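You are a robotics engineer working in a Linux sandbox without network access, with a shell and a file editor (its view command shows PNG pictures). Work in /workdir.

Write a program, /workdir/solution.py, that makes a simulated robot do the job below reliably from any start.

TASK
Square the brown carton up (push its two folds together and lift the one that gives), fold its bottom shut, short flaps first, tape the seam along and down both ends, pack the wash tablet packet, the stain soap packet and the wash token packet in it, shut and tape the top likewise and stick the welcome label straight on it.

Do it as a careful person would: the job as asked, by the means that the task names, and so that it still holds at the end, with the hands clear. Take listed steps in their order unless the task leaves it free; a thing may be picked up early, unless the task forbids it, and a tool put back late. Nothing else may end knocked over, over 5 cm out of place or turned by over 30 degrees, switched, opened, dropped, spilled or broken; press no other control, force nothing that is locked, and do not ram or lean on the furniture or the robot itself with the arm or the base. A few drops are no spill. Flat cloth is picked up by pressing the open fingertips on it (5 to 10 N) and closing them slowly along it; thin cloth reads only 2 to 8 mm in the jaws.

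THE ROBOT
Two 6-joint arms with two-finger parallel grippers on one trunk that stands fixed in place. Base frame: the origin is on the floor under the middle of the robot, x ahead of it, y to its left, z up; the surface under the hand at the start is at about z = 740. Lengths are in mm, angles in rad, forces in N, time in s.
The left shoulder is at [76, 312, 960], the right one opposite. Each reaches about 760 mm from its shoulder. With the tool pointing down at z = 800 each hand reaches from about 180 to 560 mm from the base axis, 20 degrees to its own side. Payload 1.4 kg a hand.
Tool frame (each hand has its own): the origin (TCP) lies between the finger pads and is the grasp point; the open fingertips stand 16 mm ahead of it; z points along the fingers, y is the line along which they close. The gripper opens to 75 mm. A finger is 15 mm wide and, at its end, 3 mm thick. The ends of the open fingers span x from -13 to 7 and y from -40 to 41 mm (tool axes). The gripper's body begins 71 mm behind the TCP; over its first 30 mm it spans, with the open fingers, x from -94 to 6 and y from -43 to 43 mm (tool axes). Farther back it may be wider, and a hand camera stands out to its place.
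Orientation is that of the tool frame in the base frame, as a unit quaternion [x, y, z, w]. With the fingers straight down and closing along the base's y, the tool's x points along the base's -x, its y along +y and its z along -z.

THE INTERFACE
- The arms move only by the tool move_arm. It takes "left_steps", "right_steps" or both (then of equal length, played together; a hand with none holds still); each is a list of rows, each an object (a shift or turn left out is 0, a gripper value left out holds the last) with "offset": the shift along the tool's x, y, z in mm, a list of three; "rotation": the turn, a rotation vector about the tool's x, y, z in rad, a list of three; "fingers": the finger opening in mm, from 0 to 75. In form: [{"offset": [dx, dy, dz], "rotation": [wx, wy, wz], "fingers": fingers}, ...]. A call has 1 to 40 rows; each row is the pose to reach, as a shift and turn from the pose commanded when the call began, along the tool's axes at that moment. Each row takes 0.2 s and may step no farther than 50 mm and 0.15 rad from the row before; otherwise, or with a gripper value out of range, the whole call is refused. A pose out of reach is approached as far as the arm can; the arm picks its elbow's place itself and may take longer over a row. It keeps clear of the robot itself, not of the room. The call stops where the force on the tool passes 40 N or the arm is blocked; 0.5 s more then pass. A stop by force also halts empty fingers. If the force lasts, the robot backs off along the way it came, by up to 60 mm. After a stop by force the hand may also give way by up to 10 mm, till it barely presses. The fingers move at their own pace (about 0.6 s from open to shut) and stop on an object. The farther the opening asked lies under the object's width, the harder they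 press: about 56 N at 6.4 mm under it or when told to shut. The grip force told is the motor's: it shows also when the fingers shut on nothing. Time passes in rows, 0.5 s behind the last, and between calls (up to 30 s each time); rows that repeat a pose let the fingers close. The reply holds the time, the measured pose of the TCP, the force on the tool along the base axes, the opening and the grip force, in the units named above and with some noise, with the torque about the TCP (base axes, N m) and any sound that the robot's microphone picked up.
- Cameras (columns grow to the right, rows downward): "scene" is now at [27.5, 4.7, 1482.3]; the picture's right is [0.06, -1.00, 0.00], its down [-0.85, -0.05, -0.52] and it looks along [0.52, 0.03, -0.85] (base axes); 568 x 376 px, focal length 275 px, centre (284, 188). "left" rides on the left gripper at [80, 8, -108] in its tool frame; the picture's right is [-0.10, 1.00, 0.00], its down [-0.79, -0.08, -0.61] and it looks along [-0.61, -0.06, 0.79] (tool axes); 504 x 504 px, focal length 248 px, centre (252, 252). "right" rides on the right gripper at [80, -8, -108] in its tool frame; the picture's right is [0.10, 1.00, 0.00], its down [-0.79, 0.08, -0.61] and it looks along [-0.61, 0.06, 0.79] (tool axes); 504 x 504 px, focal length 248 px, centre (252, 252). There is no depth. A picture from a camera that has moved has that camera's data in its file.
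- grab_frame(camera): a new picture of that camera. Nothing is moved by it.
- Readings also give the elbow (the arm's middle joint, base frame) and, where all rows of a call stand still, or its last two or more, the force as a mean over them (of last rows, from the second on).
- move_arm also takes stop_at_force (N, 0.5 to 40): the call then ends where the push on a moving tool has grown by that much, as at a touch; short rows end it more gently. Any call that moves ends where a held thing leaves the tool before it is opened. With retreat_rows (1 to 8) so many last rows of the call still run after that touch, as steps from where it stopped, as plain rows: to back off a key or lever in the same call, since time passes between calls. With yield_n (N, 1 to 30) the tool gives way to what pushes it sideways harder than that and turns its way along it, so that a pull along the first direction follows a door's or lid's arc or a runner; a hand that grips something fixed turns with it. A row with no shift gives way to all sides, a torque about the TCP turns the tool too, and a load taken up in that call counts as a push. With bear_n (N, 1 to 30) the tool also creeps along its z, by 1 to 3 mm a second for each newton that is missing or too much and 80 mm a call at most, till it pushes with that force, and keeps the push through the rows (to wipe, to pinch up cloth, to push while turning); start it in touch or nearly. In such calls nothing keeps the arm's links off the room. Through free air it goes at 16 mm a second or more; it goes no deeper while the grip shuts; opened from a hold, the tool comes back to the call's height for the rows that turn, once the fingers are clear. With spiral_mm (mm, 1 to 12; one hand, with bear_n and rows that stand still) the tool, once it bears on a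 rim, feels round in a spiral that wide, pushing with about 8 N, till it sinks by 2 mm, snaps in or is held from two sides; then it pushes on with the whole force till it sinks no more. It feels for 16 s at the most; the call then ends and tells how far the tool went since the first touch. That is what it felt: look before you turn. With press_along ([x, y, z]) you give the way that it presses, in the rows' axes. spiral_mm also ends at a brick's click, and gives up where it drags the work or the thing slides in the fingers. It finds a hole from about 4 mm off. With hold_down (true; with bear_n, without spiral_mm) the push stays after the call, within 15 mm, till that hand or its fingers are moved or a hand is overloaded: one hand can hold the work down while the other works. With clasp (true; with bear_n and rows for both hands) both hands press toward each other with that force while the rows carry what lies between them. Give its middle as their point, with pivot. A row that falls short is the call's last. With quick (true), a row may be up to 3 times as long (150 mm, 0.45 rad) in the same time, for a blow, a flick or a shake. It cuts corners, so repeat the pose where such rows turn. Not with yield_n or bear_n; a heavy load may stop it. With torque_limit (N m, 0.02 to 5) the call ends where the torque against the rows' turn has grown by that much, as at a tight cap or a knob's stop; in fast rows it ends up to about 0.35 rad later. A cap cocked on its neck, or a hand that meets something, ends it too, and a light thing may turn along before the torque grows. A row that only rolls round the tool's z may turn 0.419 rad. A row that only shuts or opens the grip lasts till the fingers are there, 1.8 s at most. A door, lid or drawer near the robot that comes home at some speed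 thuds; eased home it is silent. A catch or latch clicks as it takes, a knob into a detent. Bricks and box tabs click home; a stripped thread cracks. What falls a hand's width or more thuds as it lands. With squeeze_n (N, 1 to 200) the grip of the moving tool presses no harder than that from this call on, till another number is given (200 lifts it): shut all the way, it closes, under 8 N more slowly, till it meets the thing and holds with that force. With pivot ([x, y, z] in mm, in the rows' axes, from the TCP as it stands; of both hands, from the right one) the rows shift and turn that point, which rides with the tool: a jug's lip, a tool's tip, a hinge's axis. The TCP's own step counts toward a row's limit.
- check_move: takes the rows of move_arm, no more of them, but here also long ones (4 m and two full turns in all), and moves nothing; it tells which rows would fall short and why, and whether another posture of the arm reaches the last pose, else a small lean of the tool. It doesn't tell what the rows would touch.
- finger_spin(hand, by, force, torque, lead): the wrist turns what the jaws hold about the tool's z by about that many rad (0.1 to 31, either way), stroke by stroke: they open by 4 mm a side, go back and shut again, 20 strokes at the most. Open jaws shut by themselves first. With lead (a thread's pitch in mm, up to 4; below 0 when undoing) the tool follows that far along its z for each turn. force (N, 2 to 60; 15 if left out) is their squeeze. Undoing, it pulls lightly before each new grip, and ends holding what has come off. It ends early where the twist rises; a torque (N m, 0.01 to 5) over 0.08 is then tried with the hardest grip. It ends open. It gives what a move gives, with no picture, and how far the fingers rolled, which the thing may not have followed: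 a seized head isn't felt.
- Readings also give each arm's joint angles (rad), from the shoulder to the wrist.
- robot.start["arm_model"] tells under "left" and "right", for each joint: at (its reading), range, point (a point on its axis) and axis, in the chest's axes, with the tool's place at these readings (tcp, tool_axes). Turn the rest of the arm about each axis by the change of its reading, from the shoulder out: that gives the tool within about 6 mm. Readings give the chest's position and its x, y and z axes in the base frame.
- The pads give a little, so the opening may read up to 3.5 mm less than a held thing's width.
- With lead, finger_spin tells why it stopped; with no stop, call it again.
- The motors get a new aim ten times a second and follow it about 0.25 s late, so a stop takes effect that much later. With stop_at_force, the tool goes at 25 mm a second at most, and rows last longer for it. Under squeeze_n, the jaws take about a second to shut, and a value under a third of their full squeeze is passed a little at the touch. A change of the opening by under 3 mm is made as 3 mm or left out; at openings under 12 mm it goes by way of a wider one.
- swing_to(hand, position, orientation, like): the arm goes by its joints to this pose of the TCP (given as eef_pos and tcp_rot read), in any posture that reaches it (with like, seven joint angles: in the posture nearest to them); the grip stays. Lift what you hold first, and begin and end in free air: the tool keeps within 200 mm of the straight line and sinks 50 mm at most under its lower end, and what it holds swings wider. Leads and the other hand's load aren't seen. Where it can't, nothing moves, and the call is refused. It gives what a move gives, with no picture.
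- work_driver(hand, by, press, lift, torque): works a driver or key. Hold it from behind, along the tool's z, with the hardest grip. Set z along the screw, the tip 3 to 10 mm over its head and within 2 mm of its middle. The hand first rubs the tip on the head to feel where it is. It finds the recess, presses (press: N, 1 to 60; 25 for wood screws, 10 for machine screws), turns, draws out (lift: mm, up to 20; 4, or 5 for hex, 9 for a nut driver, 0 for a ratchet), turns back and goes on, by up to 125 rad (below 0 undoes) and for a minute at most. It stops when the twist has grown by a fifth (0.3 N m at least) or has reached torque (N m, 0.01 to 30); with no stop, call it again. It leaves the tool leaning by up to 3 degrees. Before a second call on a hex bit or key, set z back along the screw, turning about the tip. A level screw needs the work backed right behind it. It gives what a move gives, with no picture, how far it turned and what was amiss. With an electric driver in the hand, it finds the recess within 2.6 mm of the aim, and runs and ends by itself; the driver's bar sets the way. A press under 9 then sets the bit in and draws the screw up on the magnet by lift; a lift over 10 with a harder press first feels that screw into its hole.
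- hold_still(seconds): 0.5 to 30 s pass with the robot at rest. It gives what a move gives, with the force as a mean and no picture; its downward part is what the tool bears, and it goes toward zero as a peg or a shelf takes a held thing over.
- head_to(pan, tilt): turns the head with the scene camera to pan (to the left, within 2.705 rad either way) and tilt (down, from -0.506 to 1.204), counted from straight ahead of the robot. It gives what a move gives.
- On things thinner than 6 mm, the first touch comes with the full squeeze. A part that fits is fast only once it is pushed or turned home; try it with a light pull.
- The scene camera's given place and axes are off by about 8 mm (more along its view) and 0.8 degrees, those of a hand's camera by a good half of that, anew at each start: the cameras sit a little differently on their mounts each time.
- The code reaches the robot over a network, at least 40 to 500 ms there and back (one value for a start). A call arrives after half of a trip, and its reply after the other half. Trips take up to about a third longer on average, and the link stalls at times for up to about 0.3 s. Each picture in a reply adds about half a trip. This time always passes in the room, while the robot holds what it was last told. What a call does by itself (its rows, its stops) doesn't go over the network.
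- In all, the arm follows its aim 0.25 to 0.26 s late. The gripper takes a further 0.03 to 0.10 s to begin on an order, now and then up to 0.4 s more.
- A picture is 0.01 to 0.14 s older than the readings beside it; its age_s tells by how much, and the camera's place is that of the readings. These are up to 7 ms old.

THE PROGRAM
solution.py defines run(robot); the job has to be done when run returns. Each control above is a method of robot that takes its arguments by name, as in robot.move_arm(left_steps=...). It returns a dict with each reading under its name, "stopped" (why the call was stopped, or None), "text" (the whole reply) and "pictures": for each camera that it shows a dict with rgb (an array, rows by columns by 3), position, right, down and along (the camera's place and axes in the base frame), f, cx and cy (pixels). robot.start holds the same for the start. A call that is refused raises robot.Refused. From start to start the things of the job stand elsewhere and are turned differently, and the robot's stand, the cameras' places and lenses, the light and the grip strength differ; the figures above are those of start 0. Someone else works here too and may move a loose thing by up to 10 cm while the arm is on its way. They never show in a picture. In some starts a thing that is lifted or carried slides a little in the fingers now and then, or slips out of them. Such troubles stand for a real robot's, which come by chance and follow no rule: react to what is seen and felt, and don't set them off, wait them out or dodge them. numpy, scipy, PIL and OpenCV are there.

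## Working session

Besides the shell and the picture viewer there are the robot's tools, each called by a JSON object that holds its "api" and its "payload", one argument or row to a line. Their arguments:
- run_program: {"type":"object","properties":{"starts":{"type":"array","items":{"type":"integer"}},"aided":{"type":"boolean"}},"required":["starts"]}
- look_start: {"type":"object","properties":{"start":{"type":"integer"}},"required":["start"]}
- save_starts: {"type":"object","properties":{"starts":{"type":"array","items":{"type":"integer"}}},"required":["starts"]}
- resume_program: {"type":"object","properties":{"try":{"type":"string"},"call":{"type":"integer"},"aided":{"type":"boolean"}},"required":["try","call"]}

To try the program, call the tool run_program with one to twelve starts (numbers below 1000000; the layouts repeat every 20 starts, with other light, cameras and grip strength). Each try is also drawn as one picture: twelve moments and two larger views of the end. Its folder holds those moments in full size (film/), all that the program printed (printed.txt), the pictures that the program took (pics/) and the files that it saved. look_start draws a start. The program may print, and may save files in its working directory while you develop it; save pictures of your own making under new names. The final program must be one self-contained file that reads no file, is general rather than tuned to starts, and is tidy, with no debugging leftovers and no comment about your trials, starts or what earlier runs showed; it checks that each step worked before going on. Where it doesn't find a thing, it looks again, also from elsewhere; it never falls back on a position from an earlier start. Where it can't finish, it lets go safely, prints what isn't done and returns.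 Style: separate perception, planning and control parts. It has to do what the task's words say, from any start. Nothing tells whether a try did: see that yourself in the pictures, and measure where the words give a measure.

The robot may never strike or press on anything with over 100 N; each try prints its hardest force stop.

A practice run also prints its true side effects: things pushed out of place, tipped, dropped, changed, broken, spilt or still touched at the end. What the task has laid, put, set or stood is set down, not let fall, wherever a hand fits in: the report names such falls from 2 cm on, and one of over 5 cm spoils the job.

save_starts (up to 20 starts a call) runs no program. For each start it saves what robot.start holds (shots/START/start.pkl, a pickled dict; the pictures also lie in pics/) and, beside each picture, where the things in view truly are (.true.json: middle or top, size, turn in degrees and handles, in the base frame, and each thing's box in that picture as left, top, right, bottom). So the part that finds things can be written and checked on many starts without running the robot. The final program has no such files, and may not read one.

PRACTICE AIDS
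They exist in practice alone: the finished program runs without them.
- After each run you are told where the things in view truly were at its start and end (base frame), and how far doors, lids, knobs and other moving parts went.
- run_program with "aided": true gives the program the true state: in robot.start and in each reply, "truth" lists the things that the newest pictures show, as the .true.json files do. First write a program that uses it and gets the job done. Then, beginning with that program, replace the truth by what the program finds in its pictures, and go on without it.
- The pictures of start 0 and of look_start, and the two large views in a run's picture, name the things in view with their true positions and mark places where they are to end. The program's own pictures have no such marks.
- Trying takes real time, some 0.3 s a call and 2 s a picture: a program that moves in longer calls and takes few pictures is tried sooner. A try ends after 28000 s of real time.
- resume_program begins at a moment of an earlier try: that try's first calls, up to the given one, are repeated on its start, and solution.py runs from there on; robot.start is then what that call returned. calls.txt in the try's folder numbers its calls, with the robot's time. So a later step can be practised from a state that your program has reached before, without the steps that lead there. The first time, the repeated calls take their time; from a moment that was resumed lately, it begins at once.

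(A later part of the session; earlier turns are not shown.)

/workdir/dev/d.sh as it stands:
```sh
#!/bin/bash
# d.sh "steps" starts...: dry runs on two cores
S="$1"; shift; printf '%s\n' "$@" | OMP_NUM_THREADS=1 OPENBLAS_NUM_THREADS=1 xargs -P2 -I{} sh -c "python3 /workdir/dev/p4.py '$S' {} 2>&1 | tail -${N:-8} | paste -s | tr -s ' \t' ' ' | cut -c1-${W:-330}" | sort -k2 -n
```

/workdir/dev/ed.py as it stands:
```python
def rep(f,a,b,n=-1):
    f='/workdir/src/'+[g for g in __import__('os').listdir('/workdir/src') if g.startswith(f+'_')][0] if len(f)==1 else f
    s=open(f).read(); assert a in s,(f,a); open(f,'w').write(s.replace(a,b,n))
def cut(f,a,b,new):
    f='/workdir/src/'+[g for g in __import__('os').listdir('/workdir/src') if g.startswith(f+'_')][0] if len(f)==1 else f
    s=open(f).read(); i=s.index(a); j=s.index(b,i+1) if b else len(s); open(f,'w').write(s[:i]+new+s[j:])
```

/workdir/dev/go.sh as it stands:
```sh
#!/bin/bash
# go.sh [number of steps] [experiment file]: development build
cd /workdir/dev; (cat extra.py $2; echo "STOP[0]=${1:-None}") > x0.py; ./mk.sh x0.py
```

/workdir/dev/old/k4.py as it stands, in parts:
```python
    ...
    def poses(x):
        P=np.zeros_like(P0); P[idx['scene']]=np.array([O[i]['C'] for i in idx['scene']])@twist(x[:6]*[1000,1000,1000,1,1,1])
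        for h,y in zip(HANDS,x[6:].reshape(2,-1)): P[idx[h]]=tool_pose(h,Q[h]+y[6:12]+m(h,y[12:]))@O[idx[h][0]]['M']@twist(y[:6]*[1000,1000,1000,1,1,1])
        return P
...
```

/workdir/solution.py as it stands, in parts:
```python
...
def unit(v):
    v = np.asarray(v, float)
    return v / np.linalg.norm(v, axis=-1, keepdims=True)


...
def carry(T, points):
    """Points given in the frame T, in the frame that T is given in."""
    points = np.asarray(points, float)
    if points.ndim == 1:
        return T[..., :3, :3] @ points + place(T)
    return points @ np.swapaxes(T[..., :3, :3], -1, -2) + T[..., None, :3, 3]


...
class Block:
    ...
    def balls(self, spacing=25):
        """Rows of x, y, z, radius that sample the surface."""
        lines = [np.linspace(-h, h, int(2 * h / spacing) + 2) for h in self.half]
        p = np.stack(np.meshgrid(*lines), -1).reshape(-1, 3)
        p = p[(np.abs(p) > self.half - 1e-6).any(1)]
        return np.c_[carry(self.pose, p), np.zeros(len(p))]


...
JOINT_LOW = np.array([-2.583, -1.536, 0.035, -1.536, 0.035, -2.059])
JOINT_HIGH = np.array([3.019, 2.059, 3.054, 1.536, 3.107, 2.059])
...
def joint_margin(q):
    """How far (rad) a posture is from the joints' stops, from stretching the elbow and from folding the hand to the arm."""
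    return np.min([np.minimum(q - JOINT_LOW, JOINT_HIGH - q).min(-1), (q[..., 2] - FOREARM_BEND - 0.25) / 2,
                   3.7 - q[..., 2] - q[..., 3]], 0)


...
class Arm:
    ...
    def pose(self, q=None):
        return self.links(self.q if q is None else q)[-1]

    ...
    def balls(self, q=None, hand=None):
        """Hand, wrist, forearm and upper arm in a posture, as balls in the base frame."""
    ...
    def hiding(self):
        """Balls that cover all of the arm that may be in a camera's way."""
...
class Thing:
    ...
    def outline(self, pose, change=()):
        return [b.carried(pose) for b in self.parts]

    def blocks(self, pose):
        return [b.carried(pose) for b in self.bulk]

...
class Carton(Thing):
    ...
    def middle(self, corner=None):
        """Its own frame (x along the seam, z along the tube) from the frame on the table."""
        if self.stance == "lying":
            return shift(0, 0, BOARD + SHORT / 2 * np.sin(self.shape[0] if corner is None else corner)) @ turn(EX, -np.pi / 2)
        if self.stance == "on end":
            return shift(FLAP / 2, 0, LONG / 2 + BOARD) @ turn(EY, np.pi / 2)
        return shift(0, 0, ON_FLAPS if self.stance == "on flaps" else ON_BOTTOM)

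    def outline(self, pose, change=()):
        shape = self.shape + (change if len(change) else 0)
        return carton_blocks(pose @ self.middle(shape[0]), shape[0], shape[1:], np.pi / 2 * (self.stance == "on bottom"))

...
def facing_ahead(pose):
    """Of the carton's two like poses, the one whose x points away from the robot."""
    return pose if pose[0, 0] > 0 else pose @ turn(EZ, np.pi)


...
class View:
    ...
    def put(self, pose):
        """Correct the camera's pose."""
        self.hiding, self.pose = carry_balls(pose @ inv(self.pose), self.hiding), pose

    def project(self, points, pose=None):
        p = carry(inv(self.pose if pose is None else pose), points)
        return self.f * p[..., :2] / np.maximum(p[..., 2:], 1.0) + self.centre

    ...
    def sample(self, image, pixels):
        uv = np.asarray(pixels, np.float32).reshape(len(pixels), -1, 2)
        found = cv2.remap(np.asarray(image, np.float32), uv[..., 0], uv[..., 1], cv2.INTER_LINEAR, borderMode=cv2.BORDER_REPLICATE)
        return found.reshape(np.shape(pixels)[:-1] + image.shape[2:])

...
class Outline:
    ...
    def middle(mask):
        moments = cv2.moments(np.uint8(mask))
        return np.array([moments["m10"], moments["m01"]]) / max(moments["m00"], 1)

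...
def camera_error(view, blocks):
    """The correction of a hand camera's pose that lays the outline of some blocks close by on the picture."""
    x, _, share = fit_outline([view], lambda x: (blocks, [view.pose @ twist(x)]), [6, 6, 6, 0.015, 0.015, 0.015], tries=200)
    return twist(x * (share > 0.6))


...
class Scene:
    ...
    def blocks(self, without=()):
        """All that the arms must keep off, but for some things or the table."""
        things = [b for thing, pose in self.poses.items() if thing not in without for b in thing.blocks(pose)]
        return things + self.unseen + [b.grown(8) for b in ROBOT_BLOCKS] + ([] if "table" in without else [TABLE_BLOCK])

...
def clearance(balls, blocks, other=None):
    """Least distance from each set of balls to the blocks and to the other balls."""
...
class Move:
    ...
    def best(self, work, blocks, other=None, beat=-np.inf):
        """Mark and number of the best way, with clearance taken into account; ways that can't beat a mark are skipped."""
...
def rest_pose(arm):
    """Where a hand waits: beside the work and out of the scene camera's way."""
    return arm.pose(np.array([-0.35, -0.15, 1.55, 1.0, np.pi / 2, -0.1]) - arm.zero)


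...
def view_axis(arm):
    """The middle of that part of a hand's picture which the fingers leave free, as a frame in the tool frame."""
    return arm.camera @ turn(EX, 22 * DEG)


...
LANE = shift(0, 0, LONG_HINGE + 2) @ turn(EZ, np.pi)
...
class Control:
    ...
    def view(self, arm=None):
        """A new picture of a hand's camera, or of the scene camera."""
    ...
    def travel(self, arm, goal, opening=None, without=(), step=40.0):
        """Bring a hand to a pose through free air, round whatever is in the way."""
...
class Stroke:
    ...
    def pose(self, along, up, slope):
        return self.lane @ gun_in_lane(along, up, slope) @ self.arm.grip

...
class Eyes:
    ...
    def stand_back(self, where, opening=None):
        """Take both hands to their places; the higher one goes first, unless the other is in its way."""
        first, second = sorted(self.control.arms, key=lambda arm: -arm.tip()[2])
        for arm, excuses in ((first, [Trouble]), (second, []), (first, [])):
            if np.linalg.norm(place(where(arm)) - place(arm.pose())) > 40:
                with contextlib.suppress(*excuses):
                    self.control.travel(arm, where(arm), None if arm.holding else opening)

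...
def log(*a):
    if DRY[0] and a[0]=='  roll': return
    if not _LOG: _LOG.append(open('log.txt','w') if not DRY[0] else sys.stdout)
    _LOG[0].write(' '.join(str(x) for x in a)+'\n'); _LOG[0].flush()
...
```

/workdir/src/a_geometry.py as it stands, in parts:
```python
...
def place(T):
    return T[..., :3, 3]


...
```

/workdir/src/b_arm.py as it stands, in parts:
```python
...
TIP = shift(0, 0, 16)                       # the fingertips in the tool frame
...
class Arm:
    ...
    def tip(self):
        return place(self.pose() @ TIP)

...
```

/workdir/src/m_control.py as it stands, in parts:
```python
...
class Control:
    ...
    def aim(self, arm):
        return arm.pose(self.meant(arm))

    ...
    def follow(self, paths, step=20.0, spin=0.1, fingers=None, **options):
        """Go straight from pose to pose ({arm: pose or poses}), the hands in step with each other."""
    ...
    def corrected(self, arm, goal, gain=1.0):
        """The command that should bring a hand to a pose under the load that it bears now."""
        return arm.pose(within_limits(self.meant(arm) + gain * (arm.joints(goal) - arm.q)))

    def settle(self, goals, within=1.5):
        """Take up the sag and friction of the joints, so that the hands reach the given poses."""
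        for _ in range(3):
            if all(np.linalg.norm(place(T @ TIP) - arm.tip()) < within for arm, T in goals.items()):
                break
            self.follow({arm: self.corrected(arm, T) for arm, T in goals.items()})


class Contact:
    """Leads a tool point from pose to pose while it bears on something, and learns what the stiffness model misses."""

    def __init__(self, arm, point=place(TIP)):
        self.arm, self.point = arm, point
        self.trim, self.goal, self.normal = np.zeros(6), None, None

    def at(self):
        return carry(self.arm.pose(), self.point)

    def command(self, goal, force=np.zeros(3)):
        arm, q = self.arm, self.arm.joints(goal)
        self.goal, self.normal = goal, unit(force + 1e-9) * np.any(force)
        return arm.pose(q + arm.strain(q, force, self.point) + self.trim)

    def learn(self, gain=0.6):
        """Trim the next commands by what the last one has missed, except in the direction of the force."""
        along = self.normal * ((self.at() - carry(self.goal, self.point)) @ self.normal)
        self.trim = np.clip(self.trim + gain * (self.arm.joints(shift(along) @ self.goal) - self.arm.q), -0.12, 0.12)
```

View /tmp/a.png

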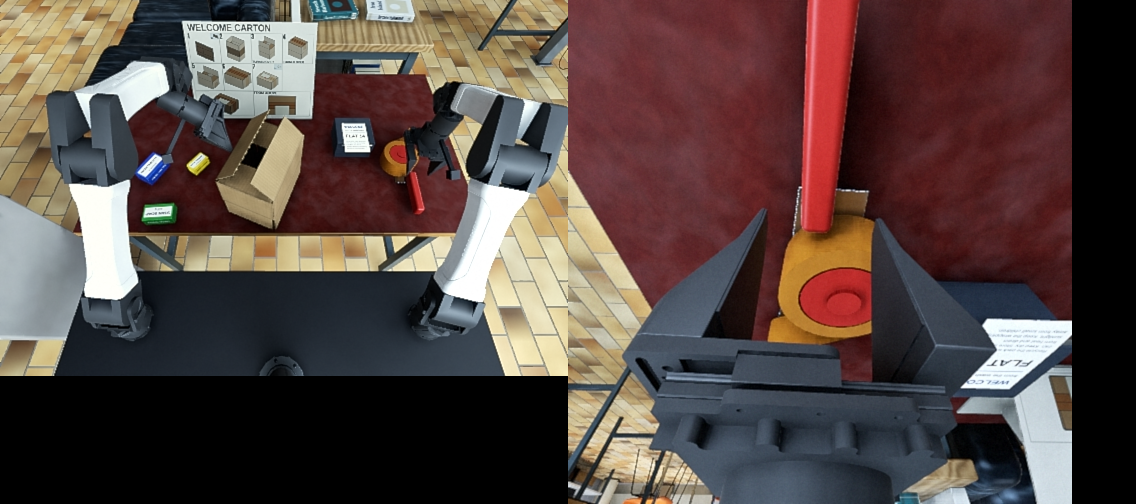

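```bash
cd /workdir/dev; python3 - <<'E'
from ed import *
cut('m','    def settle(self, goals, within=1.5):','class Contact:','''    def settle(self, goals, within=1.5):
        """Take up the sag and friction of the joints, so that the hands reach the given poses, unless they rest on something."""
        def miss(arm):
            return np.linalg.norm(place(goals[arm] @ TIP) - arm.tip())

        aims, hardly_less = {arm: self.aim(arm) for arm in goals}, {arm: max(8, 0.7 * miss(arm)) for arm in goals}
        for last in (False, False, True):
            if max(map(miss, goals)) < within:
                break
            resting = [arm for arm in goals if last and miss(arm) > hardly_less[arm]]
            self.follow({arm: aims[arm] if arm in resting else self.corrected(arm, T) for arm, T in goals.items()})


''')
E
grep -n "RAISE" ../runs/112_start50/log.txt | cut -c1-100; n=$(grep -n "was missed" ../runs/112_start50/log.txt | head -1 | cut -d: -f1); sed -n "$((n-24)),$((n+1))p" ../runs/112_start50/log.txt | grep -v "^      box" | cut -c1-170; cat ../src/t_packets.py
```

```text
981:RAISE the wash tablet packet was missed take:2170 < lower_in:2632 < pack:2619 < step:3125 < atte
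1277:RAISE a long flap has not stayed bent fold_long_flap:2577 < fold_shut:2519 < step:3125 < attemp
   #588 t940 l [450  82 896] lag [1 2 2] F [ 0  1 -1] w 2.8 m0.46
   #589 t941 l [449  81 894] lag [0 1 2] F [0 2 1] w 2.8 m0.45
   #590 t942 l [449  81 894] lag [1 1 2] F [1 0 0] w 50.0 m0.45
   #591 t944 l [448  83 945] lag [-1  1 -5] F [-3  0 -3] w 50.0 m0.36
   #592 t946 l [ 306  303 1014] lag [ 1  2 -1] F [1 2 2] w 50.0 m0.28
SEE #595 carton 1.87 [373  90 -90] [87  1  0  0  0] err [-10.8   3.1   0.8] z792 W87 BB=90 FB=90 RB=91
CK turn_by_flap 596
STEP lower_in wash tablet packet
   #597 t953 l [419 380 829] lag [-1  0  0] F [2 2 0] w 75.0 m0.57
SEE #599 wash tablet packet 1.99 [421 379  66] err [-13.4   4.1   0.8]
   #600 t956 l [422 380 762] lag [1 1 3] F [0 1 2] w 75.0 m0.61
   #601 t957 l [420 379 759] lag [1 1 2] F [1 0 1] w 75.0 m0.61
   #602 t962 l [418 378 756] lag [-1  0  0] F [-1 -1  1] w 0.0 m0.62
   #603 t963 l [418 378 756] lag [-1  0  0] F [0 0 0] w 75.0 m0.62
   #604 t965 l [416 377 813] lag [-2 -1 -3] F [-1  0 -2] w 75.0 m0.58
   #605 t968 r [ 376 -425 1104] lag [-3  0 -1] F [ 0 -1  1] w 0.0 m0.52
   #606 t970 l [ 388  424 1105] lag [ 0 -1 -4] F [1 1 3] w 75.0 m0.53
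SEE #607 wash tablet packet 2.00 [328 346  63] err [-13.8   0.3  -0.7]
RAISE the wash tablet packet was missed take:2170 < lower_in:2632 < pack:2619 < step:3125 < attempt:2882 < run:3130 < <module>:74 < _run_code:88 < _run_module_as_main:203
PRINT Trouble (pack the wash tablet packet): the wash tablet packet was missed.
class PacketWork(CartonWork):
    """Moving the packets out of the way, and into the carton."""

    def clear_packets(self):
        for packet in sorted(set(PACKETS) & set(self.scene.poses), key=lambda packet: self.scene.poses[packet][0, 3]):
            self.park(packet)

    def park(self, packet):
        """See to it that a packet lies where the left hand can take it from above, and off the stations."""
        for _ in range(5):
            spot = parking_spot(self.left, packet, self.scene, self.stations, functools.partial(self.carrying_mark, self.left, packet))
            if spot is None:
                self.drag_packet(packet)
            elif gap_between(spot, self.scene.poses[packet])[0] > 0:
                self.carry_low(self.left, packet, spot)
            else:
                return
            self.eyes.confirm(packet, [self.left])
        raise Trouble("the %s cannot be got out of the way" % packet.name)

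    def pack(self, packet):
        """Put a packet in the carton, unless it has got there already, and see it there."""
        arm, carton = self.left, self.carton
        if packet in self.scene.poses:
            self.crosswise()
            self.lower_in(packet)
        else:
            self.control.travel(arm, self.ways([packing_move(arm, packet)], facing_right(self.scene.poses[carton]) @ carton.middle(), carton)[arm][0], 0)
        self.eyes.confirm(carton, [arm])
        if not any(shows_inside(view, packet, self.scene.poses[carton] @ carton.middle()) for view in self.eyes.views):
            self.eyes.locate(packet)
            raise Trouble("the %s is not in the carton" % packet.name)

    def lower_in(self, packet):
        arm, control, carton = self.left, self.control, self.carton
        if self.mark([picking_move(arm, packet)], self.scene.poses[packet], packet) < -0.8:
            self.park(packet)
        path = self.approach(packet, lambda pose: self.ways([picking_move(arm, packet)], pose, packet), packet.opening)[arm]
        self.take(arm, packet, path[1])
        control.follow({arm: path[0]}, 12)
        path = self.approach(carton, lambda pose: self.ways([packing_move(arm, packet)], facing_right(pose) @ carton.middle(), carton), None)[arm]
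        control.settle({arm: path[0]}, 2.5)
        control.follow({arm: path[1:-1]}, 12)
        self.set_down(arm, path[-1] @ inv(arm.grip), packet.width + 9)
        del self.scene.poses[packet]
        if packet is TABLETS:
            push = self.ways([stowing_move(arm)], facing_right(self.scene.poses[carton]) @ carton.middle(), carton)[arm]
            control.follow({arm: push[0]}, 8)
            control.grip([arm], 0)
            control.follow({arm: push[1:]}, 6)
        control.follow({arm: path[-2::-1]}, 12)

    def drag_packet(self, packet):
        arm, control = self.left, self.control
        path = self.approach(packet, lambda pose: self.ways([dragging_move(arm, packet, dragging_route(arm, packet, self.scene))], HERE, packet))[arm]
        control.follow({arm: path[1]}, 10)
        control.follow({arm: dragging(arm, path[1:-1], 4)}, 10)
        control.lift([arm])
        self.scene.poses[packet] = shift(place(path[-2]) - place(path[1])) @ self.scene.poses[packet]
```

```bash
cd /workdir/dev; sed -n "1225,1278p" ../runs/112_start50/log.txt | cut -c1-120 | awk 'NR%3==0 || /SEE|RAISE/' | tail -22; echo; n=$(grep -n "RAISE" ../runs/112_start47/log.txt | head -1 | cut -d: -f1); sed -n "$((n-14)),$((n+14))p" ../runs/112_start47/log.txt | grep -v "^      box" | cut -c1-200; echo;  n=$(grep -n "RAISE" ../runs/112_start52/log.txt | head -1 | cut -d: -f1); sed -n "$((n-6)),$((n+12))p" ../runs/112_start52/log.txt | grep -v "^      box" | cut -c1-250
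```

```text
SEE #750 carton 1.88 [413 116 -15] [88 48 94  2 97] err [-9.5  4.5  0.8] z792 W87 BB=90 BT=47 FB=90 LB=90 LT=93 RT=96
CK fold_long_flap 751
   #753 t1206 l [441 217 832] lag [ 0 -3  1] F [0 0 0] w 0.0 m0.39
SEE #756 carton 1.90 [411 113 -15] [88 48 94  0 97] err [-11.1   1.9   0.7] z792 W87 BB=90 BT=47 FB=90 LB=90 LT=93 RT=96
   #757 t1210 l [431 193 828] lag [-2  1 -3] F [ 6  1 -2] w 0.0 m0.46
   #758 t1211 l [431 190 831] lag [-3  1 -4] F [2 1 0] w 0.0 m0.46
      box [423 111 164] z792 tilt0 up0 W87 BB=90 BT=47 FT=7 LB=90 LT=93 RT=96
      box [423 111 164] z792 tilt0 up0 W87 BB=90 BT=47 FT=11 LB=90 LT=93 RT=96
      box [423 111 164] z792 tilt0 up0 W87 BB=90 BT=47 FT=13 LB=90 LT=93 RT=96
      box [423 111 164] z792 tilt0 up0 W87 BB=90 BT=47 FT=17 LB=90 LT=93 RT=96
      box [423 111 164] z792 tilt0 up0 W87 BB=90 BT=47 FT=22 LB=90 LT=93 RT=96
      box [423 111 164] z792 tilt0 up0 W87 BB=90 BT=47 FT=24 LB=90 LT=93 RT=96
      box [423 111 164] z792 tilt0 up0 W87 BB=90 BT=47 FT=26 LB=90 LT=93 RT=96
   #767 t1220 r [394  53 873] lag [ -4 -48  -3] F [ -5 -12   3] w 0.0 m0.39
   #768 t1222 r [394  53 872] lag [ -3 -52  -1] F [-2 -9  5] w 0.0 m0.39
   #769 t1222 l [431 187 830] lag [ 13  23 -12] F [0 6 0] w 0.0 m0.46
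   #770 t1223 l [431 187 830] lag [ 13  23 -12] F [1 7 0] w 0.0 m0.46
   #771 t1226 l [438 215 833] lag [-1 -2  2] F [-5 -2  1] w 0.0 m0.39
      box [431 135 164] z792 tilt0 up0 W87 BB=90 BT=47 FT=14 LB=90 LT=93 RT=96
SEE #775 carton 1.81 [421 137 -16] [87 47 94 48 97] err [-10.9   2.1   0.5] z792 W87 BB=90 BT=47 FT=14 LB=90 LT=93 RT=96
RAISE a long flap has not stayed bent fold_long_flap:2577 < fold_shut:2519 < step:3125 < attempt:2882 < run:3130 < <modu
PRINT Trouble (fold the top shut): a long flap has not stayed bent.

   #771 t1188 l [ 383  427 1108] lag [2 1 0] F [3 0 2] w 0.0 m0.47
CK peel_label 773
STEP lay_label 
   #774 t1193 r [366 154 948] lag [-1 -2  1] F [0 1 0] w 0.0 m0.34
SEE #776 carton 1.79 [ 385  124 -170] [88 89 92 85 91] err [ 8.5 -5.9 -0.5] z792 W87 BT=90 FT=90 LT=91 RT=90
   #777 t1195 r [372 155 948] lag [-1  0  2] F [-1 -3  1] w 0.0 m0.33
   #778 t1196 r [370 155 947] lag [0 1 2] F [-1 -4 -1] w 0.0 m0.32
   #779 t1198 r [370 156 921] lag [1 1 3] F [0 0 1] w 0.0 m0.35
   #780 t1201 r [338 151 857] lag [3 2 7] F [0 4 1] w 0.0 m0.45
   #781 t1204 l [413 162 892] lag [0 0 1] F [-3  1 -1] w 0.0 m0.28
   #782 t1210 l [368 159 843] lag [ 3 -3 11] F [2 1 6] w 0.0 m0.51
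   #783 t1211 r [338 149 856] lag [2 0 1] F [2 3 0] w 11.8 m0.44
   #784 t1213 r [314 146 856] lag [11  2 -7] F [ 0  1 -1] w 11.8 m0.46
   HALT right hand out of reach, approached as far as the arm can: row 6 (row 6: the arm would meet the other arm; short by 5.0 mm and 0.0 rad) gap 33
RAISE a move ended early: right hand out of reach, approached as far as the arm can: row 6 (row 6: the arm would meet the other arm; short by 5.0 mm and 0.0 rad) follow:1824 < lay_label:2827 < stick_l
PRINT Trouble (stick the label on): a move ended early: right hand out of reach, approached as far as the arm can: row 6 (row 6: the arm would meet the other arm; short by 5.0 mm and 0.0 rad).
STEP recover
   #785 t1214 l [364 161 843] lag [-4  3  1] F [0 0 1] w 20.0 m0.50
   #786 t1215 l [368 159 882] lag [ 0  1 -5] F [1 0 0] w 20.0 m0.36
   #787 t1217 r [314 144 858] lag [ 0 -1  1] F [ 0 -2 -1] w 19.8 m0.46
   #788 t1218 r [310 143 865] lag [ 16   1 -25] F [ 0  3 -2] w 19.8 m0.46
   HALT right hand out of reach, approached as far as the arm can: row 2 (row 2: the arm would meet the other arm; short by 9.0 mm and 0.0 rad) gap 42
   #789 t1221 l [ 298  303 1015] lag [2 2 0] F [2 0 0] w 20.0 m0.16
   #791 t1226 r [ 310 -307 1013] lag [ 2  0 -1] F [ 1 -1  1] w 19.8 m0.22
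SEE #794 carton 1.92 [ 385  122 -170] [88 88 93 83 91] err [ 8.  -4.7  0.6] z792 W87 BT=90 FT=90 LT=91 RT=90
   #796 t1230 l [ 379  427 1106] lag [-2  1 -2] F [-1 -1 -2] w 20.0 m0.45
   #797 t1232 r [ 389 -432 1105] lag [-2  1 -2] F [-2  1 -3] w 19.8 m0.50

==== STEP make room #49
STEP park wash token packet
STEP drag_packet wash token packet
   #50 t103 l [193 308 815] lag [11 -2  5] F [1 1 1] w 0.0 m0.43
   HALT left hand out of reach, approached as far as the arm can: row 12 (row 12: the arm would meet the robot's body; short by 10.0 mm and 0.035 rad) gap 90
RAISE a move ended early: left hand out of reach, approached as far as the arm can: row 12 (row 12: the arm would meet the robot's body; short by 10.0 mm and 0.035 rad) follow:1824 < travel:1864 < go_to_start:2158 < approach:2218 < drag_packet:2648 <
   #52 t105 l [182 310 810] lag [-1  0  0] F [-2  0  0] w 0.0 m0.41
SEE #54 wash token packet 1.92 [199 302 116] err [-8.3  2.6 -0.2]
   #55 t107 l [183 310 775] lag [ 2 -1  5] F [ 2 -1  9] w 0.0 m0.49
   #56 t110 l [206 299 774] lag [-28  14  14] F [-2  1  5] w 0.0 m0.62
   #57 t112 l [204 300 822] lag [-2  1 -2] F [ 0  1 -1] w 0.0 m0.45
SEE #59 wash token packet 1.91 [222 290 117] err [-6.7 -0.1  1.4]
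STEP carry_low left wash token packet 
   #60 t114 l [221 289 808] lag [-1 -1  0] F [2 1 0] w 55.6 m0.52
SEE #62 wash token packet 2.00 [221 291 116] err [-7.6  0.9  0.1]
   #63 t117 l [222 290 749] lag [ 0 -1  1] F [0 0 2] w 55.6 m0.48
   #64 t118 l [222 291 748] lag [ 1 -2  1] F [0 0 1] w 55.6 m0.48
   #65 t120 l [221 292 747] lag [-1 -1  0] F [0 1 0] w 33.6 m0.48
```

```bash
cd /workdir; cat src/v_label.py; grep -n "def sliding_moves" -A22 src/i_moves.py
```

```text
class LabelWork(CartonWork):
    """Putting the label on the shut carton."""
    roll = None             # of the right hand about its fingers, from the feeder to the carton
    amend = np.eye(4)       # of the pinch, after the fingers have missed the label or caught its feeder
    label_place = None      # on the carton, once the label has been laid there

    def stick_label(self):
        if self.label_place is None or self.label_on_feeder():
            if not self.right.holding:
                self.place_for_label()
                self.peel_label(self.roll)
            self.lay_label(self.roll)
        self.smooth_label()

    def place_for_label(self):
        """Slide the carton to where a hand that has peeled the label off can lay it on."""
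        carton, poses = self.carton, self.scene.poses
        spot, self.roll = labelling_spot(self.arms, carton, self.scene)
        for _ in range(5):
            goal = nearest_like(spot, poses[carton])
            if np.less(gap_between(poses[carton], goal), (20, 0.1)).all():
                break
            self.slide(goal, 9)
        if label_spot(self.arms, poses[carton] @ carton.middle(), self.roll, self.around(carton))[0] <= HOPELESS:
            raise Trouble("the carton is not where the label can be laid on it")

    def label_spot(self, pose, roll):
        return label_spot(self.arms, pose @ self.carton.middle(), roll, self.around(self.carton))[1]

    def peel_label(self, roll):
        """Pinch the label's end, led by the hand's own camera, and draw it off the feeder."""
        control, arm = self.control, self.right
        path = self.approach(LABEL, lambda pose: self.ways([peeling_move(arm, roll)], pose, LABEL), LABEL_OPENING)[arm]
        label = self.scene.poses[LABEL]
        path = self.amend @ inv(label) @ path
        for pose in path[:2]:
            control.follow({arm: label @ pose}, 8)
            seen = sighted(control.view(arm), FEEDER, label)
            label = label if seen is None else seen
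            control.settle({arm: label @ pose}, 1.2)
        lifting = label @ blend(path[1], path[2], np.linspace(0.2, 1, 5)) @ inv(label @ path[1])
        control.play({arm: lifting @ control.aim(arm)}, {arm: (LABEL_OPENING, 6)}, squeeze_n=200)
        control.follow({arm: label @ path[2]}, 5, fingers={arm: 6})
        control.grip([arm], 0)
        if arm.width > 1.5:
            control.grip([arm], LABEL_OPENING)
            self.amend = shift(0, -3, 3) @ self.amend
            raise Trouble("the fingers have caught the feeder")
        control.follow({arm: label @ path[3:]}, 8)
        arm.holding, arm.grip = PEELED, label_pinch(BITE - LABEL.size[1] / 2, 0, -DROOP, roll)
        if self.label_on_feeder():
            arm.holding, self.amend = None, shift(0, 4, 0) @ self.amend
            raise Trouble("the label has stayed on its feeder")

    def label_on_feeder(self):
        self.eyes.stand_back(rest_pose)
        points = carry(self.scene.poses[LABEL], [(x, y, 0) for x in np.linspace(-30, 30, 7) for y in np.linspace(-20, 50, 8)])
        return colour_share([self.control.view()], points, ["white"]) > 0.5

    def lay_label(self, roll):
        """Lay the label on the carton, and pin it there with the left hand while the right one lets go."""
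        carton, control, (left, right) = self.carton, self.control, self.arms
        path = self.approach(carton, lambda pose: self.ways([laying_move(right, roll)], self.label_spot(pose, roll), carton), None)[right]
        spot = self.label_spot(self.scene.poses[carton], roll)
        pin = pinning_move(left).path(spot, self.around(carton), letting_go(right, path))
        control.settle({right: path[0]})
        right.holding, self.label_place = None, inv(self.scene.poses[carton]) @ spot
        control.follow({right: control.corrected(right, path[1])}, 6)
        control.follow({right: path[2:6]}, 5)
        control.travel(left, pin[0], 0)
        control.follow({left: dabs(left, pin[1:-1], 7)[:-1]}, 14)
        control.follow({right: shift(0, 0, 5) @ path[5]}, 3, fingers={right: (0, 12)})
        control.follow({right: path[6]}, 5)
        control.lift([left], 45)

    def find_label(self):
        """The label's pose on the carton."""
        carton, scene = self.carton, self.scene
        self.eyes.locate(carton)
        spot = scene.poses[carton] @ self.label_place
        found = find(self.eyes.views, PEELED, scene.table, scene.outlines([carton]), spot)
        if found is None or gap_between(found[0], spot)[0] > 60:
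            raise Trouble("the label is not on the carton")
        return found[0]

    def smooth_label(self):
        """Press the whole label down, from its middle outward, and see that it lies straight."""
        arm, control = self.left, self.control
        spots = [(x, y, 0) for x in (0, -26, 26) for y in np.linspace(49, -49, 7)]
        path = dabbing_move(arm, spots).path(self.find_label(), self.around(self.carton), arm.other.balls())
        control.travel(arm, path[0], 0)
        control.follow({arm: np.r_[dabs(arm, path[1:-1], 7), path[-1:]]}, 14)
        askew = wrap(yaw_of(self.find_label()) - yaw_of(self.scene.poses[self.carton]), np.pi / 2)
        if abs(askew) > 8 * DEG:
            print("The label lies %.0f degrees askew." % abs(askew / DEG))


def dabs(arm, poses, force):
    """Commands that press the fingertips down at one pose after the other."""
    above, pressed = shift(0, 0, 12) @ poses, arm.pressing(poses, -force * EZ)
    return np.stack([above, above, pressed, pressed, pressed, above], 1).reshape(-1, 4, 4)


90:def sliding_moves(arms, carton, route):
91-    """Both hands press on the flat or shut carton, far apart, and slide it along a route; one pair of moves for each pair of spots."""
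92-    if carton.flat():
93-        places, rim, height = [(150, 0), (140, 85), (140, -85), (0, 100), (70, 100), (-70, 100)], (165, 108), 10
94-    else:
95-        places, rim, height = [(90, 55), (90, -55), (45, 58), (-45, 58)], (100, 65), ON_BOTTOM + LONG_HINGE + 2
96-    pairs, middle = [], inv(route[len(route) // 2])
97-    for spot, back in itertools.product(places, (0, 50, -50)):
98-        spots = np.array([spot + (0,), np.negative(spot + (0,))]) - back * middle[:3, 0] + height * EZ
99-        spots = spots[np.argsort(-spots @ middle[:3, 1])]
100-        if (np.abs(spots[:, :2]) < rim).all() and (spots[0] - spots[1]) @ middle[:3, 1] > 1.4 * rim[1]:
101-            pitch, lean = grid([-5, 10, 25, 40], [0, 15, 30] if carton.flat() else [15, 30])
102-            pairs.append([Move(arm, hovering(shift(carry(route, spot)) @ reaching(arm, 0, 0, 0, lean, pitch), 50, 50),
103-                               (np.abs(pitch - 5) + lean)[:, 0] / 200 + (170 - np.linalg.norm(spots[0] - spots[1]) / 2) / 100)
104-                          for arm, spot in zip(arms, spots)])
105-    return pairs
106-
107-
108-def squaring_angles(corner):
109-    """The angles (rad) between the walls through which the carton is taken; it springs back from the last to about square."""
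110-    angles = np.array([15, 30, 45, 60, 75, 90, 103, 115, 126]) * DEG
111-    return np.r_[corner, angles[angles > corner + 7 * DEG]]
112-
```

```bash
cd /workdir/dev; cat extra.py | cut -c1-220; cat mk.sh; grep -n "CK " ../runs/112_start53/log.txt | tr '\n' ' '; grep -n "START_DEPTH" -B3 -A12 ../src/i_moves.py | sed -n 1,50p
```

```text
def peek(job,arm,target,frm,dist=250):
    """look at a point of the carton (lane frame) from about a direction"""
    lane=facing_ahead(job.scene.poses[job.carton])@job.carton.middle()@LANE; t=carry(lane,target); d=lane[:3,:3]@unit(frm)
    q=np.random.default_rng(1).uniform(JOINT_LOW+.15,JOINT_HIGH-.15,(150000,6)); q[:,0]=np.random.default_rng(2).uniform(-1,1.5,len(q)); q=q[joint_margin(q)>.12]
    E=arm.pose(q)@view_axis(arm); s=t-place(E); r=np.linalg.norm(s,axis=1); s=unit(s)
    c=np.arccos(np.clip(-s@d,-1,1))+np.abs(r-dist)/400+3*np.maximum(0,np.arccos((s*E[:,:3,2]).sum(1))-.3)
    o=np.argsort(c)[:600]; o=o[clearance(arm.balls(q[o]),job.scene.blocks(),arm.other.hiding())>35]
    log('peek',c[o[0]],r[o[0]],-s[o[0]]@lane[:3,:3])
    job.control.travel(arm,arm.pose(q[o[0]])); job.control.view(arm)
def ends(job):
    job.eyes.stand_back(rest_pose); job.control.view()
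    for t,f in(([110,0,-20],[.5,-.8,.5]),([-110,0,-20],[-.5,-.8,.4])):
        try: peek(job,job.left,t,f)
        except Trouble as e: log('peek',e)
def ends2(job):
    job.eyes.stand_back(rest_pose); job.control.view()
    for a,t,f in((job.right,[-110,0,-40],[-.6,.8,.5]),(job.right,[-110,0,-40],[-.8,.2,.8]),(job.left,[110,0,-40],[.6,-.7,.4])):
        try: peek(job,a,t,f,220)
        except Trouble as e: log('peek',e)
#!/bin/bash
cat /workdir/src/[a-y]_*.py /workdir/dev/dbg.py /workdir/dev/$1 > /workdir/solution.py; cd /workdir; python3 -m py_compile solution.py
34:CK 1-find 49 70:CK 2-make 78 87:CK slide_flat 91 171:CK 3-square 129 200:CK 4-stand 151 233:CK true_up 172 286:CK fold_short_flaps 197 304:CK turn_by_flap 212 368:CK fold_long_flap 240 424:CK fold_long_flap 266 425:CK 5-fold 267 456:CK fetch_gun 291 631:CK 6-tape 373 664:CK shift_shut 394 702:CK 7-turn 415 723:CK turn_by_flap 433 759:CK 8-pack 457 788:CK 9-pack 477 821:CK 10-pack 500 872:CK fold_short_flaps 525 896:CK turn_by_flap 544 958:CK fold_long_flap 572 1026:CK fold_long_flap 603 1027:CK 11-fold 604 1039:CK fetch_gun 614 1203:CK 12-tape 695 1222:CK 13-put 710 1260:CK peel_label 745 1282:CK 14-stick 773 224-LANE = shift(0, 0, LONG_HINGE + 2) @ turn(EZ, np.pi)
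225-END = LONG / 2 + BOARD + ROLLER_RADIUS      # the roller's middle when it lies on an end wall
226-ROLLING_FORCE, HOLDING_FORCE = 6.0, 20.0    # tape sticks from about 4 N on; the carton must not slide under that
227:START_DEPTH, CUT_DEPTH = 33.0, 42.0         # how far down the ends the roller goes; the tape reaches a little farther
228:STROKE = np.array([[-END - 25, 22, 92], [-END, -START_DEPTH, 95], [-END, 0, 90], [-100, 12, 88], [-40, 12, 62], [50, 12, 46], [112, 12, 40],
229-                   [END + 9, -16, 38], [END, -CUT_DEPTH, 38], [END, -CUT_DEPTH, 54], [END + 30, -38, 54]])    # along, up, slope of the handle
230-
231-
232-def wielding_move(arm):
233-    """Take the gun in the grip for taping."""
234-    return Move(arm, hovering(gun_grip(0, True)[None, None], 70), 0.0, GUN.opening, room=10)
235-
236-
237-def gun_in_lane(along, up, slope):
238-    """The gun with its roller at a place of the lane and its handle rising ahead at a slope (degrees)."""
239-    upright = frame(np.zeros(3), EY, -EX)
240-    return shift(along, 0, up) @ turn(EY, -np.asarray(slope) * DEG) @ upright @ shift(-ROLLER)
```

```bash
cd /workdir/dev; sed -n 165,205p dbg.py | cut -c1-220; grep -n "CK 1[34]" ../runs/112_start51/log.txt ../runs/112_start49/log.txt
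```

```text
def _t2(s,j):
    _ts(s,j)
    if not DRY[0]:
        T=carton_from_truth(s.control.robot.fresh())[0]; log('STANCE',s.carton.stance,(s.carton.shape/DEG).round(),xyy(s.scene.poses[s.carton]),T is not None and (place(T),T[2,2].round(2)))
Eyes.tell_stance=_t2
_roll=Stroke.roll
def _r(s,along,up,slope,push=(0,0),**k):
    n=len(s.control.sounds)
    try: _roll(s,along,up,slope,push,**k)
    finally: log('  roll',s.at(),np.round((along,up,slope)),push,s.control.sounds[n:])
Stroke.roll=_r
_T=Trouble.__init__
def _ti(s,*a):
    import traceback
    _T(s,*a)
    if not DRY[0] or os.environ.get('V'): log('RAISE',*a,' < '.join('%s:%d'%(f.name,f.lineno) for f in traceback.extract_stack()[-2::-1] if f.name not in('g','_logged','_upd','_r'))[:150])
Trouble.__init__=_ti
STOP=[None]; AFTER={}
def run(robot):
    job,done=begin(robot); steps=job.steps(); job.eyes.views=[]
    job.n=getattr(job,'n',0)
    while job.n<len(steps):
        name=steps[job.n][0]; log('==== STEP',name,'#%d'%CALLS[0]); t0=time.process_time()
        def step(f=steps[job.n][1]):
            try: f()
            except Trouble: raise
            except Exception as e:
                import traceback; log('FAIL',name,''.join(traceback.format_exception(e)[-6:])); raise
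        try:
            if not job.attempt(name,step): break
            if name in AFTER: AFTER[name](job)
        except Exception as e:
            import traceback; log('FAIL',name,''.join(traceback.format_exception(e)[-6:])); return
        job.n+=1; checkpoint(job,'%d-%s'%(job.n,name.split()[0])); log('   cpu %.0f'%(time.process_time()-t0))
        if job.n==STOP[0]: return
    job.withdraw(); print('Not done: '+steps[job.n][0] if job.n<len(steps) else 'Done.')
    job.control.view(); log('FINAL',{k:(v['centre'],v.get('yaw')) for k,v in job.control.robot.truth.items() if 'label' in k or 'packet' in k or 'gun' in k or k=='carton'})
_ng=Eyes.note_grip
def _n(s,arm):
    _ng(s,arm)
    if not DRY[0]: log('BIAS',place(s.grip_bias),rotvec(s.grip_bias)/DEG)
../runs/112_start51/log.txt:1230:CK 13-put 728
../runs/112_start51/log.txt:1301:CK 14-stick 801
../runs/112_start49/log.txt:1207:CK 13-put 699
../runs/112_start49/log.txt:1268:CK 14-stick 763
```

```bash
cd /workdir/dev; cat > x_ends.py <<'E'
def ends3(job):
    job.eyes.stand_back(rest_pose); out=[]
    lane=facing_ahead(job.scene.poses[job.carton])@job.carton.middle()@LANE
    for e in (1,-1):
        t=carry(lane,[e*113,0,-50]); n=lane[:3,0]*e; best=None
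        for arm in job.arms:
            q=np.random.default_rng(1).uniform(JOINT_LOW+.15,JOINT_HIGH-.15,(150000,6)); q=q[joint_margin(q)>.12]
            E=arm.pose(q)@view_axis(arm); s=t-place(E); r=np.linalg.norm(s,axis=1); s=unit(s)
            c=np.maximum(0.6,np.arccos(np.clip(-s@n,-1,1)))+np.abs(r-220)/400+3*np.maximum(0,np.arccos((s*E[:,:3,2]).sum(1))-.3)
            o=np.argsort(c)[:1500]; o=o[clearance(arm.balls(q[o]),job.scene.blocks(),arm.other.hiding())>40]
            if len(o) and (best is None or c[o[0]]<best[0]): best=(c[o[0]],arm,q[o[0]])
        try:
            job.control.travel(best[1],best[1].pose(best[2])); v=job.control.view(best[1])
            v.put(v.pose@camera_error(v,job.carton.outline(job.scene.poses[job.carton])))
            g=np.array([[(e*113,y,z) for y in np.arange(-90,90,.75)] for z in np.arange(15,-120,-.75)])
            out.append(v.sample(v.raw,v.project(carry(lane,g))).astype(np.uint8)[...,::-1])
            job.control.travel(best[1],rest_pose(best[1]))
        except Trouble as x: log('peek',x)
    if out: cv2.imwrite('ends.png',np.hstack(out))
AFTER['stick the label on']=ends3
E
./go.sh "" x_ends.py; tail -3 ../solution.py; N=3 W=200 timeout 500 ./d.sh 20 12 2>&1 | tail -5
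```

```text
    if out: cv2.imwrite('ends.png',np.hstack(out))
AFTER['stick the label on']=ends3
STOP[0]=None
 [457 404 89] [341 422 142] [240 380 116] gun [ 433 -402 7] [ 470 -425 52] calls 427
```

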